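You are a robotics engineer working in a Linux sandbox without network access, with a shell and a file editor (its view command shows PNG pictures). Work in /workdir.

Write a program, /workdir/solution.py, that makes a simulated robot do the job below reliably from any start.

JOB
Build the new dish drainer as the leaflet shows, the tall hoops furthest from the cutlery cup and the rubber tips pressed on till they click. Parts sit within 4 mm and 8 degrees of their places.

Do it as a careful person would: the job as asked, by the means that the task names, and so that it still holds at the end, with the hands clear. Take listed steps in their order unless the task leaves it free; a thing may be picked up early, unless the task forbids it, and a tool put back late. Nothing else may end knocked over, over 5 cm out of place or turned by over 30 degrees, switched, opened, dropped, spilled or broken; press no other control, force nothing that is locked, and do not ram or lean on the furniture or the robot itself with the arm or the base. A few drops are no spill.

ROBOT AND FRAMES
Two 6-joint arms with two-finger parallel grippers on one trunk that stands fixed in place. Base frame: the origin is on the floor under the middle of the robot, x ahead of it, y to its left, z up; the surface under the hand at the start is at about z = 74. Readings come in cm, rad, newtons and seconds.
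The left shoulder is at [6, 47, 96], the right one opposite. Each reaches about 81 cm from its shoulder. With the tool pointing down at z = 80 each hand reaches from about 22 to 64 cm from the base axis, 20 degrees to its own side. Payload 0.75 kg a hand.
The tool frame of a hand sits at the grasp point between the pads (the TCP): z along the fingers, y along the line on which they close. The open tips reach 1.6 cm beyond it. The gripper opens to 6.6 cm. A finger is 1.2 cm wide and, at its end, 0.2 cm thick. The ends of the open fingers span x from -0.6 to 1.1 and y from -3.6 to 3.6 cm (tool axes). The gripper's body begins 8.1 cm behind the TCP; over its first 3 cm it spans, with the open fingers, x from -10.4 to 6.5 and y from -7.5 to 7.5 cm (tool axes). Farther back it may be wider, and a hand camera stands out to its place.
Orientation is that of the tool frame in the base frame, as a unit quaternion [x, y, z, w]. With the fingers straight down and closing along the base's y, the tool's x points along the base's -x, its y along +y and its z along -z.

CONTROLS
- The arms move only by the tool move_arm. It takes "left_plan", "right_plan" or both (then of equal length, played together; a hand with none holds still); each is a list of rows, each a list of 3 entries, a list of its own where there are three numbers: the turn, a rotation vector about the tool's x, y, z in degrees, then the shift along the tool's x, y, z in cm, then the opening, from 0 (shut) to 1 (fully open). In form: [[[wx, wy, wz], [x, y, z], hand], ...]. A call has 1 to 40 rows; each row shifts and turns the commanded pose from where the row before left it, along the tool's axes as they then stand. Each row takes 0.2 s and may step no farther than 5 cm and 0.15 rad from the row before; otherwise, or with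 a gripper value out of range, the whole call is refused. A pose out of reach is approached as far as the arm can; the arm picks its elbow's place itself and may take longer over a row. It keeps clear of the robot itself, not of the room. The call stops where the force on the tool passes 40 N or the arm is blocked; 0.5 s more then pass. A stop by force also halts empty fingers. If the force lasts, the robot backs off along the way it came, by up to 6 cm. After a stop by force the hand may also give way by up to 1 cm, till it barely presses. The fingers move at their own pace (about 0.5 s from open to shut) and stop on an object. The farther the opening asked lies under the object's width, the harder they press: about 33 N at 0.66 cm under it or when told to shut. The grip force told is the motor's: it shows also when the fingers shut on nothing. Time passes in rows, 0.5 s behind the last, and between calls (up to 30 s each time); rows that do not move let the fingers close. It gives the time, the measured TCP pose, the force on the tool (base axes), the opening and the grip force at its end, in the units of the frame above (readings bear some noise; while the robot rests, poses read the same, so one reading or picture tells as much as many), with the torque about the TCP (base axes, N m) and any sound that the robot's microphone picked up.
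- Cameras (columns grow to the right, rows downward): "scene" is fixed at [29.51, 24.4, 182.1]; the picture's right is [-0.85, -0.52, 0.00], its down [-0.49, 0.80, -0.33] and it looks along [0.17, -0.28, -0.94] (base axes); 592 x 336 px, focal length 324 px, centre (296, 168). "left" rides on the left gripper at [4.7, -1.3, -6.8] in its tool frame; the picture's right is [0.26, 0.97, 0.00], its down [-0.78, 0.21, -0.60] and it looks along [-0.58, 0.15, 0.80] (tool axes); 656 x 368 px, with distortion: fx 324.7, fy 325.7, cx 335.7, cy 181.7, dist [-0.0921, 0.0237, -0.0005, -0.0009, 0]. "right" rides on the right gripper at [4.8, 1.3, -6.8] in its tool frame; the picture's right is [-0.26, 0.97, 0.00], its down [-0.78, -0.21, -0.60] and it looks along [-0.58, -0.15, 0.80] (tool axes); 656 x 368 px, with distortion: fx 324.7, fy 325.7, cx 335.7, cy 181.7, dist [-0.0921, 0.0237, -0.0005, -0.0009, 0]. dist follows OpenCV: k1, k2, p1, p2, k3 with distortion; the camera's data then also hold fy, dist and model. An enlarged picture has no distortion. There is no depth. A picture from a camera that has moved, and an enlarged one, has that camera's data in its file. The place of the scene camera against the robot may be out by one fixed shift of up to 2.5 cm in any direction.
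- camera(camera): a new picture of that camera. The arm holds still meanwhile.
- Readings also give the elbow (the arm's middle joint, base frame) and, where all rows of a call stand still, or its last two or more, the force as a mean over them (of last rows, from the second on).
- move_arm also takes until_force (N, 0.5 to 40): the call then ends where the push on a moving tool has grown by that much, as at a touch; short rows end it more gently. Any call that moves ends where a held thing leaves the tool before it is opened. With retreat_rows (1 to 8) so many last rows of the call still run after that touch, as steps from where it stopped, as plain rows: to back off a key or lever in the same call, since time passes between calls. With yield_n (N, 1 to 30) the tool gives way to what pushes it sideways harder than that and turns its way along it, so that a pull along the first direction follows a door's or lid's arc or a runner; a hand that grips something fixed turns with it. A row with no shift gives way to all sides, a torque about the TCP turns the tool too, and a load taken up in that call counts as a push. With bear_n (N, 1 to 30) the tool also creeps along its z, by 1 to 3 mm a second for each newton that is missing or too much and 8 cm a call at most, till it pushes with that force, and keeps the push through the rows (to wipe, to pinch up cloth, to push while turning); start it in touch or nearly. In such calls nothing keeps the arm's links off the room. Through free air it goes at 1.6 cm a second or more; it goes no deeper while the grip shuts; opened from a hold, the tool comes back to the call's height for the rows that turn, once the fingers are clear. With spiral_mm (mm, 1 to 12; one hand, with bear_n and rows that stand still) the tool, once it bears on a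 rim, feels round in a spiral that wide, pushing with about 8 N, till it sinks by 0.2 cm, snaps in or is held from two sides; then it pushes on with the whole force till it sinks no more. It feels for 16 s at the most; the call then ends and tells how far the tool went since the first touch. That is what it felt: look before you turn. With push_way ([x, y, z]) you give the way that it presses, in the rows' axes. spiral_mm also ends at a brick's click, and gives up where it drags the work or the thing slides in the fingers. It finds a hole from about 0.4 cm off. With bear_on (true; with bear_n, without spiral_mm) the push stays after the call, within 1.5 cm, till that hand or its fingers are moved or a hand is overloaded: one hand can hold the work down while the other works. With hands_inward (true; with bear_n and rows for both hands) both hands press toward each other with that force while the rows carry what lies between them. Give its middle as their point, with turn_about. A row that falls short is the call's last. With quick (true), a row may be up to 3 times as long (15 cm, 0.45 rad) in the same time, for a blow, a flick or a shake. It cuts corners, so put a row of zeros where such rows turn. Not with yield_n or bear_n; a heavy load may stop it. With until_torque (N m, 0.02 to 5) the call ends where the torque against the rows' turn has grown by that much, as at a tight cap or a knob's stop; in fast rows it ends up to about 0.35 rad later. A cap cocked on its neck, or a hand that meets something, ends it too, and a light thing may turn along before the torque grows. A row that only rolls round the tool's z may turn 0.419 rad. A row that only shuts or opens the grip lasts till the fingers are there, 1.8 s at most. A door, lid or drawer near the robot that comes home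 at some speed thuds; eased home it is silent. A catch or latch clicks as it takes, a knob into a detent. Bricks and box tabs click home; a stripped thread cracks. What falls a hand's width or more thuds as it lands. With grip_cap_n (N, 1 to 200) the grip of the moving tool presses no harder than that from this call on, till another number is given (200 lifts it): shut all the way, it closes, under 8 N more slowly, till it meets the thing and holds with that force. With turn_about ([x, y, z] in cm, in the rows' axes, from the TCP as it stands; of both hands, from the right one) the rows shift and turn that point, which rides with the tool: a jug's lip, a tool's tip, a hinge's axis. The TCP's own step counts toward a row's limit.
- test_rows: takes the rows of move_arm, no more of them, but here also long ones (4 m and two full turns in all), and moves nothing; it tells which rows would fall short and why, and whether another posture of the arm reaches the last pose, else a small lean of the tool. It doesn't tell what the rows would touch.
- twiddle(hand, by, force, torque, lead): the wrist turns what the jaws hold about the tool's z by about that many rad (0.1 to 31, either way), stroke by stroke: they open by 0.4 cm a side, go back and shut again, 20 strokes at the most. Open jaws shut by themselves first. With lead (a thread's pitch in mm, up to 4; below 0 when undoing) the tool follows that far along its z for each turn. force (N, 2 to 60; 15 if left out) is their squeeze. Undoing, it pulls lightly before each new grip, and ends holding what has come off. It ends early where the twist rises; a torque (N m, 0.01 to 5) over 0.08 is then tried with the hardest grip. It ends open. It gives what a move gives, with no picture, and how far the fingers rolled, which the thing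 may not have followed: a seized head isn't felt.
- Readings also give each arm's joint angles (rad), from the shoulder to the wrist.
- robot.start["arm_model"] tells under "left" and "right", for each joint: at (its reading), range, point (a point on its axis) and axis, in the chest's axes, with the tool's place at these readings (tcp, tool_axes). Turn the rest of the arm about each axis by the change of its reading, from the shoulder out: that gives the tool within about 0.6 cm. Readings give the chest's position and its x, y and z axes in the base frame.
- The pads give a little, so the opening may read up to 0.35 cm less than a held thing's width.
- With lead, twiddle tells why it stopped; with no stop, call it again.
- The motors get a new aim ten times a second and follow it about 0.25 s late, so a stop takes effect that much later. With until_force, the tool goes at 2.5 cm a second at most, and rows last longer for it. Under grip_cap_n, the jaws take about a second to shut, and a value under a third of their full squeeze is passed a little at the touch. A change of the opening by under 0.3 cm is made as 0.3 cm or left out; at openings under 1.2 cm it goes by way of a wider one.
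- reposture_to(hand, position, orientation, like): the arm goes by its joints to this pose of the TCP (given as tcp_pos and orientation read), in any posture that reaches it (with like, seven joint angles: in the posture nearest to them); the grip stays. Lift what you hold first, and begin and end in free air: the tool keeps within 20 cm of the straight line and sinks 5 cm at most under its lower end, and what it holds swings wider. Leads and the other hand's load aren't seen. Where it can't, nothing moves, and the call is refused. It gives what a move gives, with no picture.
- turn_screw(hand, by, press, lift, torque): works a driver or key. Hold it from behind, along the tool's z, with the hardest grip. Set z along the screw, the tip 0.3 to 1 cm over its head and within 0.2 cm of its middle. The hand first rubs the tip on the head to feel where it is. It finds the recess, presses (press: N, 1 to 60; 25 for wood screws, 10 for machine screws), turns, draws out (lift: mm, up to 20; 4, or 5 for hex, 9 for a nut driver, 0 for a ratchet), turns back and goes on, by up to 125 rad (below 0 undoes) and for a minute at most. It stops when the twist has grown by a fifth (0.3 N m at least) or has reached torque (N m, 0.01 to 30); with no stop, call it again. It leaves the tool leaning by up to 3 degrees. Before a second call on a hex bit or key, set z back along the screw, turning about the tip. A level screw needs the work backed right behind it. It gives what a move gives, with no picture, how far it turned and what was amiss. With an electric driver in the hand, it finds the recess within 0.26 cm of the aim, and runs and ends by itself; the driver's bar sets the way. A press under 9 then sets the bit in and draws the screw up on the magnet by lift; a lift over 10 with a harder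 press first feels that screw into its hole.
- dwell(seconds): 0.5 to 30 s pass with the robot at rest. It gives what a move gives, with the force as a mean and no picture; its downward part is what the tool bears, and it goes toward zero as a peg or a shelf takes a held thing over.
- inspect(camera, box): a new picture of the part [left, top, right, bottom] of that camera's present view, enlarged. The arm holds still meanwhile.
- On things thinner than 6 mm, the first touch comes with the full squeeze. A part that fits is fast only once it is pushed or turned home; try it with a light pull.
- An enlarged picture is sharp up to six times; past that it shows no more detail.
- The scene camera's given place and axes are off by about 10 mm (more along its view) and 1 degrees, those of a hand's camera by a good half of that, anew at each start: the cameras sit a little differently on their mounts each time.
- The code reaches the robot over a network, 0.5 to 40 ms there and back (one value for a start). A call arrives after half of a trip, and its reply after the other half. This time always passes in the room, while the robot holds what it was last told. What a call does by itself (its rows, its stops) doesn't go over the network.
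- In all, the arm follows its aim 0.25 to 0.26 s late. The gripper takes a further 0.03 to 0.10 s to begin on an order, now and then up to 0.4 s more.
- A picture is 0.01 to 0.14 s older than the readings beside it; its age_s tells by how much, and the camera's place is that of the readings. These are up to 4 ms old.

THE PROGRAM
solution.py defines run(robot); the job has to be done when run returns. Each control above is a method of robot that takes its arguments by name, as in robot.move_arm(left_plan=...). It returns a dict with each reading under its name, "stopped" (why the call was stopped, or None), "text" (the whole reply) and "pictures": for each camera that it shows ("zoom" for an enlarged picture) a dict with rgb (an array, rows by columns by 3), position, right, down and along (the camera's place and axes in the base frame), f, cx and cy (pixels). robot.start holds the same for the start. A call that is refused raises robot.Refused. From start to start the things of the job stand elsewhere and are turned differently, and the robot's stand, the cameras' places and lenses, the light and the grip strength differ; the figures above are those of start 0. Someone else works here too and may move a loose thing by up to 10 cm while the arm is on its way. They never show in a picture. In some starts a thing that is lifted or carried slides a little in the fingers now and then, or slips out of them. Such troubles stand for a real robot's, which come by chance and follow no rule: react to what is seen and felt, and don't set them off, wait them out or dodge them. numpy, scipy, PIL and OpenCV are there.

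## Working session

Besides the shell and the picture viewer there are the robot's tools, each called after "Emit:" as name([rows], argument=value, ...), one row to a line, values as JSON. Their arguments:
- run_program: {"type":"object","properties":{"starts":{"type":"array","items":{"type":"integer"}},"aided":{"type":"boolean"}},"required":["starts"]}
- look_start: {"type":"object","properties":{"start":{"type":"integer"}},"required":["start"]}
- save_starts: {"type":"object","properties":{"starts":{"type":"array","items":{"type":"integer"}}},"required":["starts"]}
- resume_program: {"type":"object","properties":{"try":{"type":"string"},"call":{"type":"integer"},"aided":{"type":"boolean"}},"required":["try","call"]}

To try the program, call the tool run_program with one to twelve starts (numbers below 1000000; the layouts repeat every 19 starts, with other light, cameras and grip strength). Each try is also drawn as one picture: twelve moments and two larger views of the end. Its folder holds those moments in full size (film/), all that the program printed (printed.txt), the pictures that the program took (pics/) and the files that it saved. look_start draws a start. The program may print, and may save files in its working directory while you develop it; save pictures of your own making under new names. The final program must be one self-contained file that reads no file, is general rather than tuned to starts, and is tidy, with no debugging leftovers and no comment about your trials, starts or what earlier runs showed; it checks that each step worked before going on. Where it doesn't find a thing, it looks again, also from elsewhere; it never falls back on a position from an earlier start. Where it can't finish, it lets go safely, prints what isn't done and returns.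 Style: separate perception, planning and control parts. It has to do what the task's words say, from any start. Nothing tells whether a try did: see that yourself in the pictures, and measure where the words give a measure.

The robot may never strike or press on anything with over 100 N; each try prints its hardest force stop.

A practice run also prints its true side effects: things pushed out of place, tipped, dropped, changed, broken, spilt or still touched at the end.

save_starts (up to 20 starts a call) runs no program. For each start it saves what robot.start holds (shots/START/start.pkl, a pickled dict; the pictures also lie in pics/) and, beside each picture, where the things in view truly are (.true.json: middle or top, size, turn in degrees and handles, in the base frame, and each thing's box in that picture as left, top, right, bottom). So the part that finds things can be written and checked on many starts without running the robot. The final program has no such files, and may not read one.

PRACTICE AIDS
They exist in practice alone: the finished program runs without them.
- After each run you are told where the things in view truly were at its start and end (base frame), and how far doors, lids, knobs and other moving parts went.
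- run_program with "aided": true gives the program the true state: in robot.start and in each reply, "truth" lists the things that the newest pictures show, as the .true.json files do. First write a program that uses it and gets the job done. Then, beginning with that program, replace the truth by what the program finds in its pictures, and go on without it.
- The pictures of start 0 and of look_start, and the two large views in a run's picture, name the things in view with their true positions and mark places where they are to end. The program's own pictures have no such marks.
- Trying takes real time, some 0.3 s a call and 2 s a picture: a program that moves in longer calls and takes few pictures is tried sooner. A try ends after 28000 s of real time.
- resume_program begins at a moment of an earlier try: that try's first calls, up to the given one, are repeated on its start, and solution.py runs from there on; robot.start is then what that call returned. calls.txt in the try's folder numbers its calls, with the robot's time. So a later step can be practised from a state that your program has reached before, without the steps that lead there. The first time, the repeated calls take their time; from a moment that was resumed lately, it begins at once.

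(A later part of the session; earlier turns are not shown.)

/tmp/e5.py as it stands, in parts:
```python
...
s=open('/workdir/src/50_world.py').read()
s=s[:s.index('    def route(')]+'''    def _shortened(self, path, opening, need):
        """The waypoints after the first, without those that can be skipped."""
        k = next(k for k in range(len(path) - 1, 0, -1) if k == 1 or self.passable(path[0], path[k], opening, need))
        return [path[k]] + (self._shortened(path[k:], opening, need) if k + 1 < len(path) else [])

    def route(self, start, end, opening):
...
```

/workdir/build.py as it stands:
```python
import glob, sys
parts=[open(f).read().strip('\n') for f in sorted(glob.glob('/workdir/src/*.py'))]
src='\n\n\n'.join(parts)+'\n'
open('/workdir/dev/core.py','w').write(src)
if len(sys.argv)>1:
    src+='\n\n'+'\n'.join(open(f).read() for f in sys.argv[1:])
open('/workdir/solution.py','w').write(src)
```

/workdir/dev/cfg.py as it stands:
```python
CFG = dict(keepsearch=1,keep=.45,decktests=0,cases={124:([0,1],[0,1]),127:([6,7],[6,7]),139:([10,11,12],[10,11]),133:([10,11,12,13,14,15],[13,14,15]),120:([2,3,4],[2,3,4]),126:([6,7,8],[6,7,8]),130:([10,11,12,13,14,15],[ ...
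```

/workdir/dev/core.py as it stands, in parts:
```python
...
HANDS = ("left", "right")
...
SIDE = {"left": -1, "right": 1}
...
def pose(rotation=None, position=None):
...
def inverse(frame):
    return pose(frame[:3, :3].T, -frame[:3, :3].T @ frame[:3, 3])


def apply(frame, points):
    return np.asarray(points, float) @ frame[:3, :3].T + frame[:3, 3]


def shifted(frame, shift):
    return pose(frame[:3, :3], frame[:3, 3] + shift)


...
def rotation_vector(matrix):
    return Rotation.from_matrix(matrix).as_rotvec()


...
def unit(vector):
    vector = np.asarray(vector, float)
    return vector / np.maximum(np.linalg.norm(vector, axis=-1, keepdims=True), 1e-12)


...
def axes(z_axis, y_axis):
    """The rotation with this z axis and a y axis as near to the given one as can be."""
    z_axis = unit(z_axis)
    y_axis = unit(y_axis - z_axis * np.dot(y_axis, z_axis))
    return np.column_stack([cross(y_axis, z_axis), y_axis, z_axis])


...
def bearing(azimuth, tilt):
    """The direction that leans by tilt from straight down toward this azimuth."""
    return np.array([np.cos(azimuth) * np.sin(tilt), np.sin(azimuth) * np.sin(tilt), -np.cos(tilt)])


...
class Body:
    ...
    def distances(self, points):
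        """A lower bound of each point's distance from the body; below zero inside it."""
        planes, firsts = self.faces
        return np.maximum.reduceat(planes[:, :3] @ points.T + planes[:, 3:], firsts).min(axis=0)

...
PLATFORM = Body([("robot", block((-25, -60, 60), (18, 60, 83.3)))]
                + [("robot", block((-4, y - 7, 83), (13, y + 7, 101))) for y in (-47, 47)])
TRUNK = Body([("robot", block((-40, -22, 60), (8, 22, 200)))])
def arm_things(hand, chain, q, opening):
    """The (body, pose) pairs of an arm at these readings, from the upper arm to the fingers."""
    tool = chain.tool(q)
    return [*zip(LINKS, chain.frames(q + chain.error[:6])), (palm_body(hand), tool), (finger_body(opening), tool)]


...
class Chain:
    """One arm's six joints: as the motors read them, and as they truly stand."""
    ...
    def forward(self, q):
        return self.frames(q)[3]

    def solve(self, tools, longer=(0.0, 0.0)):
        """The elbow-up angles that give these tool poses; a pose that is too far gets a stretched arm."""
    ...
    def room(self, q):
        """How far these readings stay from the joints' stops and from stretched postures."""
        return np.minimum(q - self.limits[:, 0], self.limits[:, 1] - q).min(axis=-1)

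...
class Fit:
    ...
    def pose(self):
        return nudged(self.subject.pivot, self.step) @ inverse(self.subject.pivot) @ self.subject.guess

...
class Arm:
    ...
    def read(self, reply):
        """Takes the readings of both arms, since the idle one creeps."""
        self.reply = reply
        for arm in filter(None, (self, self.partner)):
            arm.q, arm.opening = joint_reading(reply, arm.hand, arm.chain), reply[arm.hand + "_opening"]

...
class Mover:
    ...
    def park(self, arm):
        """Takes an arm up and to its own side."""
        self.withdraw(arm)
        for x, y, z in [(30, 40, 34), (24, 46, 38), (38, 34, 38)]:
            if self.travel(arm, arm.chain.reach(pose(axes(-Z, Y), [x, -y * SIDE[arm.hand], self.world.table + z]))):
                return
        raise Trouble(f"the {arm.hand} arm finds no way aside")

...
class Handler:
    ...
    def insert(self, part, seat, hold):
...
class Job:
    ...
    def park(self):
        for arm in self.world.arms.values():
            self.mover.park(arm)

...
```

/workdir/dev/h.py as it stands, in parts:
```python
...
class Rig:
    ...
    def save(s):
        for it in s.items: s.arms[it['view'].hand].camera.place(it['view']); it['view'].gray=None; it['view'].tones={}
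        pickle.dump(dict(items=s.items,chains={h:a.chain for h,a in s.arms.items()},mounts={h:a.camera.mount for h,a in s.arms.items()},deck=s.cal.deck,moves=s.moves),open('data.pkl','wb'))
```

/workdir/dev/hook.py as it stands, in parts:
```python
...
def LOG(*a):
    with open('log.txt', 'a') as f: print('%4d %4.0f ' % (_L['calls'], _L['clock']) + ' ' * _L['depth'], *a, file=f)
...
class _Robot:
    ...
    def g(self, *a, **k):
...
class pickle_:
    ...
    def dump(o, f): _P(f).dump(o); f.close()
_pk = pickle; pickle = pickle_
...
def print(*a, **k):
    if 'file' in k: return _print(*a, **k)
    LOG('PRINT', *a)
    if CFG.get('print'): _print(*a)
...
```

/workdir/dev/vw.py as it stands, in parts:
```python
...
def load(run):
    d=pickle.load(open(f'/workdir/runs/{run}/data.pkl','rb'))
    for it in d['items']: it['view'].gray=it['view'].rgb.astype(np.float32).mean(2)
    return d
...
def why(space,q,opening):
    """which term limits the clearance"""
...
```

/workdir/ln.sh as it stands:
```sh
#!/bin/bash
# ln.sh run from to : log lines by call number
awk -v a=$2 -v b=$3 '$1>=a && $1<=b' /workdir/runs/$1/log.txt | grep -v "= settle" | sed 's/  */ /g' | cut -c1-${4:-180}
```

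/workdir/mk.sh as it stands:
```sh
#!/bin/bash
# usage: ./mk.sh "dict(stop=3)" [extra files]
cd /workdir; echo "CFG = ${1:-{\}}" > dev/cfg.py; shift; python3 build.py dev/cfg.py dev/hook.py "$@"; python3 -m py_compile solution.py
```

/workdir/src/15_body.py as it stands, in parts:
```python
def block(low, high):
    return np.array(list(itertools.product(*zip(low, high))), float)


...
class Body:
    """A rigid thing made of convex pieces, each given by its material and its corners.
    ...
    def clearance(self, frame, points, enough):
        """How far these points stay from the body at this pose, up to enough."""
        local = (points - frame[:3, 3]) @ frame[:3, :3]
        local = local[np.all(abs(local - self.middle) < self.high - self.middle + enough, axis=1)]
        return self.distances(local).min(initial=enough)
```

```bash
cd /workdir; ./ln.sh 045_start133 436 480 260; ./ln.sh 045_start127 80 88 330; cat src/25_robot_shape.py src/30_kinematics.py
```

```text
 437 893 = measure left -> fit q1.77 n144 v2 d0.047 step [-0. -0. -0.] [ 0.08 0.01 -0.01] 031_measure
 437 893 = at_rest post[55.92 1.85 75.45 h-101 l0.3] -> 
 447 914 = measure left -> fit q0.49 n91 v5 d0.084 step [-0.1 -1. -0. ] [ 0.03 -0.03 0.02] 032_measure
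 447 914 = in_hand tip[56.23 1.87 93.79 h-131 l12.6] -> 
 448 919 = park left -> 
 448 919 X _line_up the right arm cannot go straight there 
 448 919 X _press the right arm cannot go straight there 
 448 919 X insert the right arm cannot go straight there 
 448 919 PRINT Looking again, as the right arm cannot go straight there.
 448 919 > recover tip[56.25 1.89 93.95 h-131 l12.8] False
 449 921 SEATED post [ 0.03 -0.09 0.02] lean 0.3 
 449 921 = choose seat tip -> tip[56.27 1.88 93.97 h-131 l12.8] plan 6.4 r(-0.1,-0.2,1.2 p28 l1 c0.0) rest r(-0.1,-0.2,1.2 p28 l1 c2.3) 
 449 921 > set_down tip[56.27 1.88 93.97 h-131 l12.8] r(-0.1,-0.2,1.2 p28 l1 c2.3)
 460 943 = measure left -> fit q0.47 n101 v5 d0.139 step [ 0.6 2. -0.1] [ 0.16 -0.03 -0.1 ] 033_measure
 461 946 = park left -> 
 461 946 HELD OUT 48
 467 957 = measure left -> fit q0.66 n91 v3 d0.065 step [ 0.5 1.2 -0.4] [-0.03 0.03 0.01] 034_measure
 468 964 = park left -> 
 469 967 = in_hand tip[31.55 -10.60 81.27 h108 l28.5] -> 
 475 978 !! move_arm None right hand out of reach, approached as far as the arm can: row 3 (row 3: the arm would meet the robot's body; short by 0.7 cm and 0.0 rad) 
 475 978 X set_down the right arm stopped: out of reach 
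 475 978 PRINT Looking again, as the right arm stopped: out of reach.
 475 978 > recover tip[31.52 -10.68 74.03 h109 l0.0] False
 476 979 !! move_arm None right hand out of reach, approached as far as the arm can: row 1 (row 1: the arm would meet the robot's body; short by 0.8 cm and 0.0 rad) 
 476 979 X recover the right arm stopped: out of reach 
 476 979 PRINT Looking again, as the right arm stopped: out of reach.
 476 979 > recover tip[31.52 -10.68 74.03 h109 l0.0] False
 477 980 !! move_arm None right hand out of reach, approached as far as the arm can: row 1 (row 1: the arm would meet the robot's body; short by 0.7 cm and 0.0 rad) 
 477 980 X recover the right arm stopped: out of reach 
 477 980 PRINT Looking again, as the right arm stopped: out of reach.
 477 980 > recover tip[31.52 -10.68 74.03 h109 l0.0] False
 478 981 !! move_arm None right hand out of reach, approached as far as the arm can: row 1 (row 1: the arm would meet the robot's body; short by 0.7 cm and 0.0 rad) 
 478 981 X recover the right arm stopped: out of reach 
 478 981 PRINT Looking again, as the right arm stopped: out of reach.
 478 981 PRINT gave up one mishap followed another
 479 982 = park left -> 
 480 982 !! move_arm None right hand out of reach, approached as far as the arm can: row 1 (row 1: the arm would meet the robot's body; short by 0.9 cm and 0.017 rad) 
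 480 982 X park the right arm stopped: out of reach 
 480 982 END real 703 cpu 85 mb 383
 88 173 !! move_arm None left hand out of reach, approached as far as the arm can: row 4 (row 4: the arm can't take that pose from this posture; short by 1.6 cm and 0.07 rad) 
 88 173 X survey the left arm stopped: out of reach 
 88 173 Traceback (most recent call last):
 88 173 END real 120 cpu 20 mb 204
# ======================================================================================
# The robot's own shape
# ======================================================================================
# A finger's cross-sections: tool z, from x, to x, inner and outer face beyond the half opening.
FINGER = [(1.75, -0.45, 0.85, 0.0, 0.22), (-4.8, -3.15, 2.2, 0.55, 2.9), (-7.2, -2.4, 2.0, 0.6, 2.9)]
LINKS = [Body([("robot", block((-8, -4, -4), (4, 4, 33)))], 2.0),
         Body([("robot", block((-3, -4, -3), (3, 4, 32.5)))], 2.0),
         Body([("robot", block((-3, -3.5, -2.5), (4.5, 3.5, 7)))], 1.5)]


@functools.cache
def palm_body(hand):
    side = SIDE[hand]
    blocks = [((-3.1, -7.6, -9.8), (1.9, 7.6, -7.1)), ((-4.1, -2.4, -13.8), (3.0, 2.4, -8.4)),
              ((-12.5, -2.8, -14.5), (-4.0, 2.8, -9.3)), ((1.8, -0.2 * side, -9.4), (6.5, 2.8 * side, -6.8))]
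    return Body([("robot", block(*corners)) for corners in blocks], 1.0)


@functools.cache
def _finger_body(tenths):
    pieces = []
    for side in (-1, 1):
        rings = [block((x0, side * (tenths / 20 + inner), z), (x1, side * (tenths / 20 + outer), z))
                 for z, x0, x1, inner, outer in FINGER]
        pieces += [np.vstack(rings), np.vstack([rings[1], block((1.5, rings[1][0, 1], -5.6), (2.7, rings[1][2, 1], -3.4))])]
    return Body([("robot", corners) for corners in pieces], 0.5)


def finger_body(opening):
    return _finger_body(int(round(opening * 10)))


PLATFORM = Body([("robot", block((-25, -60, 60), (18, 60, 83.3)))]
                + [("robot", block((-4, y - 7, 83), (13, y + 7, 101))) for y in (-47, 47)])
TRUNK = Body([("robot", block((-40, -22, 60), (8, 22, 200)))])


def arm_things(hand, chain, q, opening):
    """The (body, pose) pairs of an arm at these readings, from the upper arm to the fingers."""
    tool = chain.tool(q)
    return [*zip(LINKS, chain.frames(q + chain.error[:6])), (palm_body(hand), tool), (finger_body(opening), tool)]
# ======================================================================================
# Kinematics
# ======================================================================================
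class Chain:
    """One arm's six joints: as the motors read them, and as they truly stand."""

    # How far the true arm may differ from the told one: joint offsets, shift and tilt of the base,
    # lengths of the upper arm and the forearm, and sag of four joints.
    SPREAD = np.r_[np.radians([2.0, 0.5, 0.5, 5.0, 1.5, 5.0]), [0.35] * 3, [0.008] * 2, [0.1] * 2, [0.005] * 4]

    def __init__(self, hand, start):
        model = start["arm_model"][hand]
        used = [0, 1, 3, 4, 5, 6]
        points = np.array(model["point"])
        upper = points[3] - points[1]
        self.side = SIDE[hand]
        self.shoulder = np.round(np.array(start["chest position"]) + points[1], 1)
        self.upper = np.linalg.norm(upper)
        self.crank = np.arctan2(np.hypot(*upper[:2]), upper[2]) - model["at"][1]
        self.fore = round(np.linalg.norm(points[5] - points[3]), 1)
        self.hand = round(np.linalg.norm(model["tcp"] - points[5]), 1)
        self.limits = np.array(model["range"])[used]
        self.limits[[2, 4], 0] = self.crank + 0.2, 0.2
        self.error = np.zeros(len(self.SPREAD))

    def frames(self, q, longer=(0.0, 0.0)):
        """Upper arm, forearm, wrist and tool frames at these angles; each has its z along the link."""
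        s = self.side
        base = rot_z(s * q[0])
        upper = base @ rot_y(q[1] + self.crank)
        fore = base @ rot_y(q[1] + q[2])
        rolled = fore @ rot_z(s * q[3])
        wrist = rolled @ rot_y(q[4])
        elbow_at = self.shoulder + upper[:, 2] * (self.upper + longer[0])
        wrist_at = elbow_at + fore[:, 2] * (self.fore + longer[1])
        return (pose(upper, self.shoulder), pose(rolled, elbow_at), pose(wrist, wrist_at),
                pose(wrist @ rot_z(s * q[5]), wrist_at + wrist[:, 2] * self.hand))

    def forward(self, q):
        return self.frames(q)[3]

    def solve(self, tools, longer=(0.0, 0.0)):
        """The elbow-up angles that give these tool poses; a pose that is too far gets a stretched arm."""
        upper, fore = self.upper + longer[0], self.fore + longer[1]
        wrist = tools[..., :3, 3] - self.hand * tools[..., :3, 2] - self.shoulder
        reach, height = np.hypot(wrist[..., 0], wrist[..., 1]), wrist[..., 2]
        bend = np.arccos(np.clip((reach ** 2 + height ** 2 - upper ** 2 - fore ** 2) / (2 * upper * fore), -1, 1))
        rise = np.arctan2(reach, height) - np.arctan2(fore * np.sin(bend), upper + fore * np.cos(bend))
        azimuth = np.arctan2(wrist[..., 1], wrist[..., 0])
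        forearm = Rotation.from_euler("ZY", np.c_[np.ravel(azimuth), np.ravel(rise + bend)]).as_matrix()
        m = forearm.reshape(azimuth.shape + (3, 3)).swapaxes(-1, -2) @ tools[..., :3, :3]
        return np.stack([self.side * azimuth, rise - self.crank, bend + self.crank,
                         self.side * np.arctan2(m[..., 1, 2], m[..., 0, 2]), np.arccos(np.clip(m[..., 2, 2], -1, 1)),
                         self.side * np.arctan2(m[..., 2, 1], -m[..., 2, 0])], axis=-1)

    def jacobian(self, q):
        """Shift (rows 0 to 2) and turn (rows 3 to 5) of the tool for each joint, in base axes."""
        upper, fore, wrist, tool = self.frames(q)
        joints = [(self.side * Z, upper), (upper[:3, 1], upper), (upper[:3, 1], fore),
                  (self.side * fore[:3, 2], wrist), (wrist[:3, 1], wrist), (self.side * wrist[:3, 2], wrist)]
        return np.array([np.r_[cross(axis, tool[:3, 3] - at[:3, 3]), axis] for axis, at in joints]).T

    def room(self, q):
        """How far these readings stay from the joints' stops and from stretched postures."""
        return np.minimum(q - self.limits[:, 0], self.limits[:, 1] - q).min(axis=-1)

    def load(self, q):
        """How the arm's weight bears on each joint; about 1 with the links beyond it level."""
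        _, shoulder, elbow, roll, wrist, _ = q.T
        s, c = np.sin(shoulder + elbow), np.cos(shoulder + elbow)
        hand = np.sin(wrist) * np.cos(roll) * c + np.cos(wrist) * s
        return np.array([0 * s, np.sin(shoulder + self.crank) + 0.7 * s + 0.15 * hand, s + 0.2 * hand,
                         -np.sin(wrist) * np.sin(roll) * s, np.cos(wrist) * np.cos(roll) * s + np.sin(wrist) * c, 0 * s]).T

    def _base(self):
        """How the arm's true base stands against the told one."""
        tilt = rot_x(self.error[9]) @ rot_y(self.error[10])
        return pose(tilt, self.shoulder + self.error[6:9] - tilt @ self.shoulder)

    def _sag(self, q):
        return np.array([0, *self.error[13:], 0]) * self.load(q)

    def tool(self, q):
        """The true tool pose at these readings."""
        return self._base() @ self.frames(q + self.error[:6] + self._sag(q), self.error[11:13])[3]

    def reach(self, tools):
        """The readings at which the tool truly has these poses, wherever they leave room."""
        q = self.solve(inverse(self._base()) @ tools, self.error[11:13]) - self.error[:6]
        return wrapped(q - self._sag(q))
```

```bash
cd /workdir; tail -14 runs/045_start133/calls.txt | cut -c1-330; ls runs/045_start133/film; cat dev/vw.py | head -40
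```

```text
467 957.4 s inspect
468 963.9 s move_arm
469 967.2 s move_arm
470 972.0 s move_arm
471 973.1 s move_arm
472 973.9 s move_arm
473 974.8 s move_arm
474 977.4 s move_arm
475 978.5 s move_arm
476 979.3 s move_arm
477 980.0 s move_arm
478 980.8 s move_arm
479 981.7 s move_arm
480 982.5 s move_arm
00_0s.png
01_39s.png
02_75s.png
03_120s.png
04_160s.png
05_232s.png
06_291s.png
07_418s.png
08_522s.png
09_719s.png
10_846s.png
11_982s.png
import sys,pickle; sys.path.insert(0,'/workdir/dev')
from core import *
np.set_printoptions(precision=2,suppress=True,linewidth=200)
def load(run):
    d=pickle.load(open(f'/workdir/runs/{run}/data.pkl','rb'))
    for it in d['items']: it['view'].gray=it['view'].rgb.astype(np.float32).mean(2)
    return d
def sheet(ims,n=2,sc=1,out='/workdir/view/t.png',labels=None,gamma=1):
    o=[]
    for k,im in enumerate(ims):
        im=np.ascontiguousarray(im[:,:,::-1]) if im.ndim==3 else cv2.cvtColor(im.astype(np.uint8),cv2.COLOR_GRAY2BGR)
        if gamma!=1: im=(255*(im/255.)**gamma).astype(np.uint8)
        if sc!=1: im=cv2.resize(im,None,fx=sc,fy=sc,interpolation=cv2.INTER_AREA if sc<1 else cv2.INTER_CUBIC)
        cv2.putText(im,str(labels[k] if labels else k),(3,14),0,.5,(0,255,255),1); o.append(im)
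    h=max(i.shape[0] for i in o); w=max(i.shape[1] for i in o)
    o=[cv2.copyMakeBorder(i,0,h-i.shape[0],0,w-i.shape[1],0) for i in o]
    while len(o)%n: o.append(np.zeros_like(o[0]))
    cv2.imwrite(out,np.vstack([np.hstack(o[j:j+n]) for j in range(0,len(o),n)]))
def ortho(v,F,a,b,step=.02,grid=1):
    """resample the x-y plane of frame F; x right, y up; ticks each grid cm"""
    xs,ys=np.meshgrid(np.arange(a[0],a[1],step),np.arange(b[1],b[0],-step))
    im=sample(v.rgb,v.project(apply(F,np.stack([xs,ys,0*xs],-1)))).copy()
    for x in np.arange(np.ceil(a[0]/grid)*grid,a[1],grid):
        c=int(round((x-a[0])/step)); cv2.putText(im,'%g'%x,(c-6,im.shape[0]-4),0,.35,(255,0,0),1)
        for y in np.arange(np.ceil(b[0]/grid)*grid,b[1],grid):
            r=int(round((b[1]-y)/step)); cv2.drawMarker(im,(c,r),(255,0,0),0,3)
    for y in np.arange(np.ceil(b[0]/grid)*grid,b[1],grid): cv2.putText(im,'%g'%y,(1,int((b[1]-y)/step)+3),0,.35,(255,0,0),1)
    return im
def hit(v,px,z=None,plane=None):
    d=v.pose[:3,:3]@np.r_[(np.array(px)-v.centre)/v.focal,1]; o=v.pose[:3,3]
    n,c=(Z,z) if plane is None else plane
    return o+d*(c-o@n)/(d@n)
def draw(f,gamma=1):
    ims=[]; k=0
    for o in f.outlines:
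        im=o.view.rgb.copy()
        for p in o.pixels:
            ok=f.matched[k] if hasattr(f,'matched') and k<len(f.matched) else 0
            cv2.circle(im,tuple(int(round(a)) for a in p),1,(0,255,0) if ok else (255,0,0),-1); k+=1
        ims.append(im)
```

```bash
cd /workdir/dev; cat > /tmp/b.py <<'EOF'
import sys; sys.path.insert(0,'/workdir/dev')
from vw import *
import glob
mv=pickle.load(open('/workdir/runs/045_start133/moves.pkl','rb'))
st=pickle.load(open(sorted(glob.glob('/workdir/shots/*/start.pkl'))[0],'rb'))
for m in mv[-5:]:
    hand,n,learn,q0,qt,aim,q=m[:7]
    ch=Chain(hand,st)
    print(hand,n,qt,aim,q)
    for (b,f),nm in zip(arm_things(hand,ch,aim,1.9),'upper fore wrist palm fing'.split()):
        P=apply(f,b.cloud); print('   ',nm,'plat %.1f trunk %.1f'%(PLATFORM.distances(P).min(),TRUNK.distances(P).min()),'minx %.1f minz %.1f'%(P[:,0].min(),P[:,2].min()))
    print(ch.forward(aim).round(2))
EOF
python3 /tmp/b.py | tail -24; cd ..; python3 - <<'EOF'
from PIL import Image
im=Image.open('/workdir/runs/045_start133/film.png'); print(im.size); im.crop((0,610,1280,980)).save('/workdir/view/t.png')
EOF
```

```text
[[ 0.05  0.91  0.41 31.33]
 [ 0.61  0.3  -0.73 -9.94]
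 [-0.79  0.29 -0.54 76.42]
 [ 0.    0.    0.    1.  ]]
right 5 [ 1.3   1.15  0.89 -0.68  1.88  2.77] [ 1.3   1.14  0.87 -0.69  1.89  2.76] [ 1.3   1.15  0.9  -0.68  1.88  2.77]
    upper plat -6.2 trunk 0.6 minx 0.7 minz 91.2
    fore plat 1.9 trunk 0.7 minx 8.7 minz 84.7
    wrist plat 2.2 trunk 7.3 minx 15.3 minz 82.5
    palm plat 0.4 trunk 10.3 minx 18.3 minz 77.9
    fing plat 4.8 trunk 14.8 minx 22.8 minz 77.6
[[ 0.06  0.9   0.43 29.5 ]
 [ 0.61  0.31 -0.73 -6.82]
 [-0.79  0.3  -0.53 79.53]
 [ 0.    0.    0.    1.  ]]
left 1 [ 0.3  -0.36  1.87 -0.02  1.62  0.27] [ 0.3  -0.36  1.85 -0.02  1.62  0.28] [ 0.3  -0.36  1.87 -0.02  1.62  0.27]
    upper plat -6.9 trunk 20.0 minx -6.6 minz 90.8
    fore plat 22.0 trunk 15.6 minx -2.6 minz 123.0
    wrist plat 20.3 trunk 16.5 minx 24.5 minz 121.3
    palm plat 14.0 trunk 15.6 minx 23.6 minz 115.0
    fing plat 14.4 trunk 19.4 minx 27.4 minz 106.6
[[ -1.     0.02   0.02  30.35]
 [  0.02   1.     0.01  39.76]
 [ -0.02   0.01  -1.   108.4 ]
 [  0.     0.     0.     1.  ]]
(1280, 1000)
```

View /workdir/view/t.png

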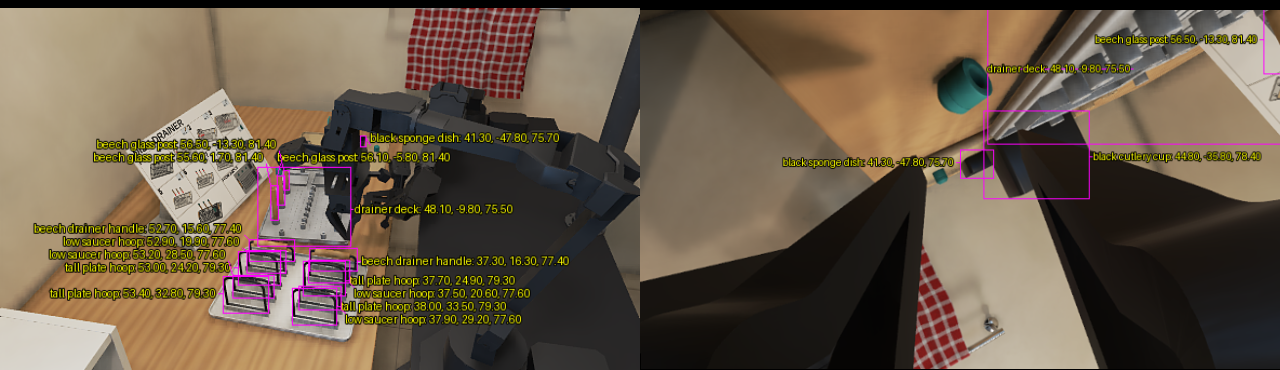

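```bash
cd /workdir; grep -h -H "out of reach, appr" runs/0[234]*/log.txt | cut -c1-260 | awk -F: '{k=$1; if(c[k]++<2) print}' | sed 's/approached as far as the arm can//; s/move_arm None//' | cut -c6-230
```

```text
026_start7/log.txt: 479  857     !!  right hand out of reach, : row 12 (row 12: the arm would meet the robot's body; short by 1.3 cm and 0.017 rad) 
038_start100/log.txt: 791 1453   !!  right hand out of reach, : row 4 (row 4: the arm would meet the robot's body; short by 0.4 cm and 0.017 rad) 
038_start100/log.txt: 799 1465   !! move_arm stopped in row 6 (right hand): the force on the tool passed its limit at 40 N (the readings are from after the stop) (hand on the robot's body); the commanded pose is now the measu
038_start93/log.txt: 100  231   !!  right hand out of reach, : row 5 (row 5: the arm can't take that pose from this posture; short by 1.8 cm and 0.087 rad) 
045_start127/log.txt:  88  173   !!  left hand out of reach, : row 4 (row 4: the arm can't take that pose from this posture; short by 1.6 cm and 0.07 rad) 
045_start133/log.txt: 475  978   !!  right hand out of reach, : row 3 (row 3: the arm would meet the robot's body; short by 0.7 cm and 0.0 rad) 
045_start133/log.txt: 476  979   !!  right hand out of reach, : row 1 (row 1: the arm would meet the robot's body; short by 0.8 cm and 0.0 rad) 
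```

```bash
cd /workdir; cat > dev/s_body.py <<'EOF'
def _script(job):
    job.park(); R = np.random.default_rng(int(os.getcwd().split('start')[-1])); out = []
    def rows(ps): 
        st = [inverse(a) @ b for a, b in zip(ps, ps[1:])]
        return [[np.degrees(rotation_vector(s[:3, :3])).tolist(), s[:3, 3].tolist(), 0.3] for s in st]
    for n in range(CFG['n']):
        arm = job.world.arms[HANDS[n % 2]]; ch = arm.chain
        while True:
            T = pose(axes(bearing(R.uniform(-3.2, 3.2), R.uniform(0, 1.5)), R.normal(size=3)), [R.uniform(20, 42), R.uniform(-45, 45), R.uniform(75, 100)])
            q = ch.solve(T)
            if ch.room(q) < 0.05 or abs(q[3]) > 2.2: continue
            th = arm_things(arm.hand, ch, q, 2.0)
            c = min(B.distances(apply(f, b.cloud)).min() for b, f in th[1:] for B in (PLATFORM, TRUNK))
            c = min(c, TRUNK.distances(apply(th[0][1], th[0][0].cloud)).min())
            if not -7 < c < -1: continue
            d = unit(R.normal(size=3) * .6 + [1, 0, 0.7]); Ts = [shifted(T, d * k) for k in np.arange(14, -.1, -.5)]
            qs = ch.solve(np.array(Ts))
            if ch.room(qs).min() > 0.05 and abs(np.diff(qs, axis=0)).max() < .2: break
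        lead = [ch.forward(arm.aim + (qs[0] - arm.aim) * k / 11) for k in range(11)]
        try: r = arm.robot.r.test_rows(**{arm.hand + '_plan': rows(lead + Ts)})
        except arm.robot.Refused as e:
            LOG('ref', e); continue
        out.append((arm.hand, qs, r['text']))
        if n < 3: LOG(r['text'])
    _pk.dump(out, open('probe.pkl', 'wb'))
CFG['script'] = _script
EOF
./mk.sh "dict(n=250)" dev/s_body.py
```

```text
(no output)
```

Emit:
run_program(starts=[0,1])

```text
start 0: the program ran to its end; ended at 15 s after 254 calls; force stops 0; side effects: none; picture: runs/046_start0/film.png
truly, at the start (base frame, cm): drainer deck middle [48.1, -9.8, 75.5], turned -87.0 degrees; tall plate hoop middle [53.4, 32.8, 79.3], turned -93.0 degrees; tall plate hoop middle [37.7, 24.9, 79.3], turned -93.0 degrees; tall plate hoop middle [53.1, 24.2, 79.3], turned -93.0 degrees; tall plate hoop middle [38.1, 33.5, 79.3], turned -93.0 degrees; low saucer hoop middle [53.3, 28.5, 77.6], turned -93.0 degrees; low saucer hoop middle [37.5, 20.6, 77.6], turned -93.0 degrees; low saucer hoop middle [52.9, 19.9, 77.6], turned -93.0 degrees; low saucer hoop middle [37.9, 29.2, 77.6], turned -93.0 degrees; beech drainer handle middle [52.7, 15.6, 77.4], turned -93.0 degrees; beech drainer handle middle [37.3, 16.3, 77.4], turned -93.0 degrees; beech glass post middle [57.1, -33.8, 80.4], turned -90.0 degrees; beech glass post middle [57.1, -39.3, 80.4], turned -90.0 degrees; beech glass post middle [57.1, -44.8, 80.4], turned -90.0 degrees; black cutlery cup middle [44.8, -35.8, 78.4], turned -90.0 degrees; teal cutlery divider middle [50.3, -47.8, 79.3], turned -90.0 degrees
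truly, at the end (base frame, cm): drainer deck middle [48.1, -9.8, 75.5], turned -87.0 degrees; tall plate hoop middle [53.4, 32.8, 79.3], turned -93.0 degrees; tall plate hoop middle [37.7, 24.9, 79.3], turned -93.0 degrees; tall plate hoop middle [53.1, 24.2, 79.3], turned -93.0 degrees; tall plate hoop middle [38.1, 33.5, 79.3], turned -93.0 degrees; low saucer hoop middle [53.3, 28.5, 77.6], turned -93.0 degrees; low saucer hoop middle [37.5, 20.6, 77.6], turned -93.0 degrees; low saucer hoop middle [52.9, 19.9, 77.6], turned -93.0 degrees; low saucer hoop middle [37.9, 29.2, 77.6], turned -93.0 degrees; beech drainer handle middle [52.7, 15.6, 77.4], turned -93.0 degrees; beech drainer handle middle [37.3, 16.3, 77.4], turned -93.0 degrees; beech glass post middle [57.1, -33.8, 80.4], turned -90.0 degrees; beech glass post middle [57.1, -39.3, 80.4], turned -90.0 degrees; beech glass post middle [57.1, -44.8, 80.4], turned -90.0 degrees; black cutlery cup middle [44.8, -35.8, 78.4], turned -90.0 degrees; teal cutlery divider middle [50.3, -47.8, 79.3], turned -90.0 degrees

start 1: the program ran to its end; ended at 20 s after 254 calls; force stops 0; side effects: none; picture: runs/046_start1/film.png
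truly, at the start (base frame, cm): drainer deck middle [56.7, 0.9, 75.5], turned -87.0 degrees; tall plate hoop middle [62.3, 42.8, 79.3], turned -95.0 degrees; tall plate hoop middle [46.2, 35.6, 79.3], turned -95.0 degrees; tall plate hoop middle [61.6, 34.3, 79.3], turned -95.0 degrees; tall plate hoop middle [47.0, 44.2, 79.3], turned -95.0 degrees; low saucer hoop middle [61.9, 38.6, 77.6], turned -95.0 degrees; low saucer hoop middle [45.8, 31.4, 77.6], turned -95.0 degrees; low saucer hoop middle [61.2, 30.0, 77.6], turned -95.0 degrees; low saucer hoop middle [46.6, 39.9, 77.6], turned -95.0 degrees; beech drainer handle middle [60.8, 25.7, 77.4], turned -95.0 degrees; beech drainer handle middle [45.5, 27.1, 77.4], turned -95.0 degrees; beech glass post middle [64.6, -24.5, 80.4], turned -90.0 degrees; beech glass post middle [64.6, -30.0, 80.4], turned -90.0 degrees; beech glass post middle [64.6, -35.5, 80.4], turned -90.0 degrees; black cutlery cup middle [52.3, -26.4, 78.4], turned -90.0 degrees; teal cutlery divider middle [57.7, -38.5, 79.3], turned -90.0 degrees
truly, at the end (base frame, cm): drainer deck middle [56.7, 0.9, 75.5], turned -87.0 degrees; tall plate hoop middle [62.3, 42.8, 79.3], turned -95.0 degrees; tall plate hoop middle [46.2, 35.6, 79.3], turned -95.0 degrees; tall plate hoop middle [61.6, 34.3, 79.3], turned -95.0 degrees; tall plate hoop middle [47.0, 44.2, 79.3], turned -95.0 degrees; low saucer hoop middle [61.9, 38.6, 77.6], turned -95.0 degrees; low saucer hoop middle [45.8, 31.4, 77.6], turned -95.0 degrees; low saucer hoop middle [61.2, 30.0, 77.6], turned -95.0 degrees; low saucer hoop middle [46.6, 39.9, 77.6], turned -95.0 degrees; beech drainer handle middle [60.8, 25.7, 77.4], turned -95.0 degrees; beech drainer handle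 middle [45.5, 27.1, 77.4], turned -95.0 degrees; beech glass post middle [64.6, -24.5, 80.4], turned -90.0 degrees; beech glass post middle [64.6, -30.0, 80.4], turned -90.0 degrees; beech glass post middle [64.6, -35.5, 80.4], turned -90.0 degrees; black cutlery cup middle [52.3, -26.4, 78.4], turned -90.0 degrees; teal cutlery divider middle [57.7, -38.5, 79.3], turned -90.0 degrees
```

```bash
cd /workdir; cut -c1-700 runs/046_start0/log.txt | head -12
```

```text
   2    3  = park left ->  
   4    6  = park right ->  
   4    6  left hand would fall short: row 29, 30, 31, 32, 33, 34, 35, 36, 37, 38, 39 (row 29: the arm would meet the robot's body; short by 0.7 cm and 0.0 rad; no clear posture reaches the last pose from here; it does with the tool turned by [0.087, 0.454, -0.244] rad about the base axes)
   4    6  right hand would fall short: row 17, 18, 19, 20, 21, 22, 23, 24, 25, 26, 27, 28, 29, 30, 31, 32, 33, 34, 35, 36, 37, 38, 39 (row 17: the arm would meet the robot's body; short by 0.7 cm and 0.0 rad; no clear posture reaches the last pose from here)
   4    6  every row is in reach
   4    6  END real 43 cpu 7 mb 105
```

```bash
cd /workdir; cat > dev/bd.py <<'EOF'
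import sys; sys.path.insert(0,'/workdir/dev')
from vw import *
import glob,re
st=pickle.load(open(sorted(glob.glob('/workdir/shots/*/start.pkl'))[0],'rb'))
CH={h:Chain(h,st) for h in HANDS}
D=[];why=collections.Counter()
for f in glob.glob('/workdir/runs/046*/probe.pkl'):
    for hand,qs,t in pickle.load(open(f,'rb')):
        m=re.search(r'\(row (\d+): ([^;]*)',t)
        why[m[2] if m else 'ok']+=1
        if not m: D.append((hand,qs[-1],0)); continue
        k=int(m[1])-11   # row 11 ends at Ts[0]
        if 'body' in m[2] and k>=1: D.append((hand,qs[k],1)); D.append((hand,qs[k-1],0))
if __name__=='__main__':
    print(why)
    rows=[]
    for hand,q,bad in D:
        th=arm_things(hand,CH[hand],q,2.0)
        P=[apply(f,b.cloud) for b,f in th]
        rows.append([bad]+[PLATFORM.distances(p).min() for p in P[1:]]+[TRUNK.distances(p).min() for p in P[:4]])
    rows=np.array(rows); B=rows[rows[:,0]==1,1:]
    names='foreP wristP palmP fingP upT foreT wristT palmT'.split()
    k=B.argmin(1)
    for i,n in enumerate(names):
        v=B[k==i,i]; g=rows[rows[:,0]==0,1+i]
        print(n,len(v),np.percentile(v,[0,10,50,90,100]) if len(v) else '', 'ok min %.1f'%g.min())
    print(B[np.argsort(-B.min(1))[:15]].round(1))
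EOF
python3 dev/bd.py
```

```text
Counter({"the arm would meet the robot's body": 290, 'ok': 210})
foreP 24 [-3.02 -2.58 -1.47 -0.62  0.71] ok min -3.0
wristP 22 [-2.57 -1.25 -0.54 -0.01  0.15] ok min -2.8
palmP 162 [-4.67 -2.62 -1.15 -0.16  1.37] ok min -4.5
fingP 9 [-0.16  0.19  0.89  1.23  1.46] ok min -0.5
upT 15 [-4.76 -4.18 -1.95 -0.66  0.87] ok min -5.8
foreT 40 [-5.03 -3.7  -2.03 -0.83 -0.07] ok min -6.4
wristT 5 [-6.87 -6.32 -5.42 -2.78 -2.18] ok min -6.9
palmT 3 [-2.52 -2.44 -2.12 -1.57 -1.43] ok min -6.4
[[ 7.9  8.7  3.1  1.5  8.7  6.7 10.3  8. ]
 [10.7  7.9  1.4  1.4  4.   4.   9.1  7.3]
 [ 8.8  7.5  1.3  1.5  8.3  4.6  7.8  7.2]
 [ 1.9  2.3  1.2  1.6  6.8  6.7 11.4 11.5]
 [ 3.5  5.1  1.3  1.2 20.9 20.1 20.7 14.8]
 [ 1.5  1.6  1.1  2.1 19.   9.2  9.9 12.2]
 [11.1  7.6  1.3  1.1  3.9  2.5  7.5  6.5]
 [ 4.   5.5  1.   2.2 18.3 25.3 23.6 17.8]
 [ 7.9  6.7  1.4  0.9  7.   6.2 11.1  8.8]
 [ 6.4  9.5  3.6  0.9 14.4  1.5  1.   1.4]
 [12.8 11.   4.7  1.4  0.9  1.   8.   6.4]
 [ 0.7  1.   2.2  3.5 16.5 31.2 28.8 21.8]
 [ 1.   1.4  0.7  4.7 18.9 24.5 21.4 15. ]
 [ 2.4  2.9  0.7  3.2 19.8 24.9 20.  15.4]
 [ 6.2  6.4  0.5  0.8 14.6 13.5 13.6 11. ]]
```

```bash
cd /workdir; cat src/15_body.py | sed -n 1,200p | grep -n "def \|class \|cloud" ; cat > /tmp/c.py <<'EOF'
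import sys; sys.path.insert(0,'/workdir/dev')
from bd import *
EX=(1.2,1.2,.8,.6,0)
def old(hand,q):
    th=arm_things(hand,CH[hand],q,2.0)
    return min(B.distances(apply(f,b.corners)).min()+.7-2*e for (b,f),e in list(zip(th,EX))[2:] for B in (PLATFORM,TRUNK))
def new(hand,q,E):
    th=arm_things(hand,CH[hand],q,2.0)
    return min([old(hand,q)]+[b.clearance(f,E.cloud,9)-e for (b,f),e in zip(th,EX)])
real=[]
for f in glob.glob('/workdir/runs/04[24]*/moves.pkl'):
    real+=[(m[0],m[5]) for m in pickle.load(open(f,'rb'))]
real=[r for r in real if min(B.distances(apply(f,b.cloud)).min() for k,(b,f) in enumerate(arm_things(r[0],CH[r[0]],r[1],2.0)) for B in (PLATFORM,TRUNK)[k==0:])<5]
print(len(real))
bad=[(h,q) for h,q,b in D if b]
print('old',np.sort([old(*r) for r in bad])[-12:],np.mean([old(*r)>0 for r in bad]), np.sort([old(*r) for r in real])[:10])
for g,t in [(0,0),(.5,-1),(.8,-.5),(1,0)]:
    E=Body([('robot',block((17,-60,82),(18+g,60,83.3+g)))]+[('robot',block((7+t,s*(21+t),84),(8+t,s*(22+t),140))) for s in (-1,1)],1.0)
    b=np.array([new(*r,E) for r in bad]); r=np.array([new(*r,E) for r in real])
    print(g,t,len(E.cloud),'bad',np.sort(b)[-8:],(b>0).sum(),'real',np.sort(r)[:12],(r<.15).sum(),(r<2.4).sum())
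EOF
python3 /tmp/c.py
```

```text
1:def block(low, high):
5:def lathe(profile, sides=24):
11:def rod(start, end, radius, sides=12):
16:def tub(levels, corner):
23:class Body:
29:    def __init__(self, pieces, spacing=0.4, hollow=False, turned=False):
42:    def faces(self):
48:    def cloud(self):
62:    def core(self):
72:    def distances(self, points):
77:    def clearance(self, frame, points, enough):
1599
old [0.79 0.79 0.9  0.91 0.99 1.06 1.06 1.31 1.41 1.7  2.16 3.22] 0.11071428571428571 [0.98 1.16 1.18 1.18 1.19 1.2  1.28 1.38 1.38 1.38]
0 0 950 bad [0.45 0.55 0.57 0.67 0.68 0.74 0.79 1.41] 17 real [-3.29 -3.14 -3.03 -2.96 -2.74 -2.74 -2.74 -2.73 -2.71 -2.69 -2.68 -2.58] 355 1110
0.5 -1 955 bad [0.43 0.45 0.46 0.48 0.48 0.65 0.97 1.11] 16 real [-2.15 -2.02 -2.01 -1.95 -1.88 -1.81 -1.81 -1.77 -1.61 -1.6  -1.58 -1.58] 179 791
0.8 -0.5 1195 bad [0.04 0.05 0.1  0.15 0.25 0.35 0.58 0.68] 8 real [-2.8  -2.65 -2.38 -2.37 -2.3  -2.23 -2.2  -2.09 -2.07 -2.07 -2.06 -2.04] 258 941
1 0 1440 bad [-0.14 -0.12 -0.05  0.08  0.1   0.15  0.35  0.49] 5 real [-3.29 -3.14 -3.03 -2.96 -2.74 -2.74 -2.74 -2.73 -2.71 -2.69 -2.68 -2.58] 367 1163
```

```bash
cd /workdir; cat > /tmp/c2.py <<'EOF'
exec(open('/tmp/c.py').read().split("print('old'")[0])
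# carve: points in space that lie inside links in OK postures are free
G=np.array(list(itertools.product(np.arange(-2,22,2.),np.arange(0,34,2.),np.arange(84,126,4.))))
free=np.zeros(len(G),bool)
ok=[(h,q) for h,q,b in D if not b]+real[::3]
for h,q in ok:
    for b,f in arm_things(h,CH[h],q,2.0):
        free|=b.distances(apply(inverse(f),G*[1,-SIDE[h],1]))<-.5
F=free.reshape(12,17,-1)
for k in (1,3,5,7):
    print('z',84+4*k)
    for i in range(12): print('%3d'%(-2+2*i),''.join('.' if v else '#' for v in F[i,:,k]))
E=Body([('robot',block((17,-60,82),(18.8,60,84.1)))],1.0)
b=np.array([new(*r,E) for r in bad]); r=np.array([new(*r,E) for r in real])
print('bad',np.sort(b)[-14:],(b>0).sum(),'real',np.sort(r)[:12],(r<.15).sum(),(r<2.4).sum())
for i in np.argsort(-b)[:12]:
    h,q=bad[i]; P=[apply(f,x.cloud) for x,f in arm_things(h,CH[h],q,2.0)]
    print('%.1f'%b[i],q,np.array([PLATFORM.distances(p).min() for p in P[1:]]+[TRUNK.distances(p).min() for p in P[:4]]).round(1))
EOF
python3 /tmp/c2.py
```

```text
1599
z 88
 -2 #################
  0 #################
  2 #################
  4 ########.#..###.#
  6 #.#####..#..###..
  8 #........#...##..
 10 .................
 12 .................
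 14 .................
 16 .................
 18 .................
 20 .................
z 96
 -2 ###########...###
  0 ##########....###
  2 ########.......##
  4 ##...............
  6 .................
  8 .................
 10 .................
 12 .................
 14 .................
 16 .................
 18 .................
 20 .................
z 104
 -2 ############..###
  0 ############.....
  2 ##.#.#####.......
  4 .................
  6 .................
  8 .................
 10 .................
 12 .................
 14 .................
 16 .................
 18 .................
 20 .................
z 112
 -2 #############.##.
  0 #############....
  2 ############.....
  4 #####............
  6 .................
  8 .................
 10 .................
 12 .................
 14 .................
 16 .................
 18 .................
 20 .................
bad [-0.17 -0.15 -0.14 -0.14 -0.07  0.    0.04  0.05  0.1   0.15  0.25  0.35  0.68  0.71] 9 real [-0.05  0.06  0.11  0.13  0.14  0.14  0.18  0.19  0.22  0.27  0.28  0.32] 6 221
0.7 [ 1.29  0.77  1.19 -0.01  0.91  2.35] [12.8 11.   4.7  1.4  0.9  1.   8.   6.4]
0.7 [0.92 0.24 2.3  0.08 0.64 2.43] [ 7.9  8.7  3.1  1.5  8.7  6.7 10.3  8. ]
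0.4 [ 0.71 -0.18  2.72 -0.64  0.84  2.38] [ 1.5  1.6  1.1  2.1 19.   9.2  9.9 12.2]
0.2 [ 1.17  0.38  2.06 -0.32  0.57 -0.26] [11.1  7.6  1.3  1.1  3.9  2.5  7.5  6.5]
0.1 [ 1.1  -0.13  2.85 -1.11  0.92  0.86] [-0.2 -0.5  0.9  1.6 17.6  7.7  7.3  9. ]
0.1 [-0.85  0.56  2.78  1.38  1.44 -1.68] [ 0.7  1.   2.2  3.5 16.5 31.2 28.8 21.8]
0.1 [ 1.11  0.4   2.05 -0.21  0.74 -0.49] [10.7  7.9  1.4  1.4  4.   4.   9.1  7.3]
0.0 [ 1.32 -0.01  2.52 -1.03  0.49 -2.08] [ 6.4  9.5  3.6  0.9 14.4  1.5  1.   1.4]
0.0 [ 1.35  0.35  2.04 -0.79  0.84 -2.59] [11.5  9.   1.6  1.1  4.  -0.6  0.9  4.4]
-0.1 [ 1.27  0.8   1.27 -0.08  1.07  0.84] [10.7  7.6  1.2  0.3  1.2  1.5  8.6  7. ]
-0.1 [-0.27 -0.4   2.94  1.49  1.29  0.61] [-0.9 -0.6  0.8  3.9 17.2 20.  19.2 13.1]
-0.1 [0.43 0.2  2.57 0.07 0.59 2.78] [ 6.2  6.4  0.5  0.8 14.6 13.5 13.6 11. ]
```

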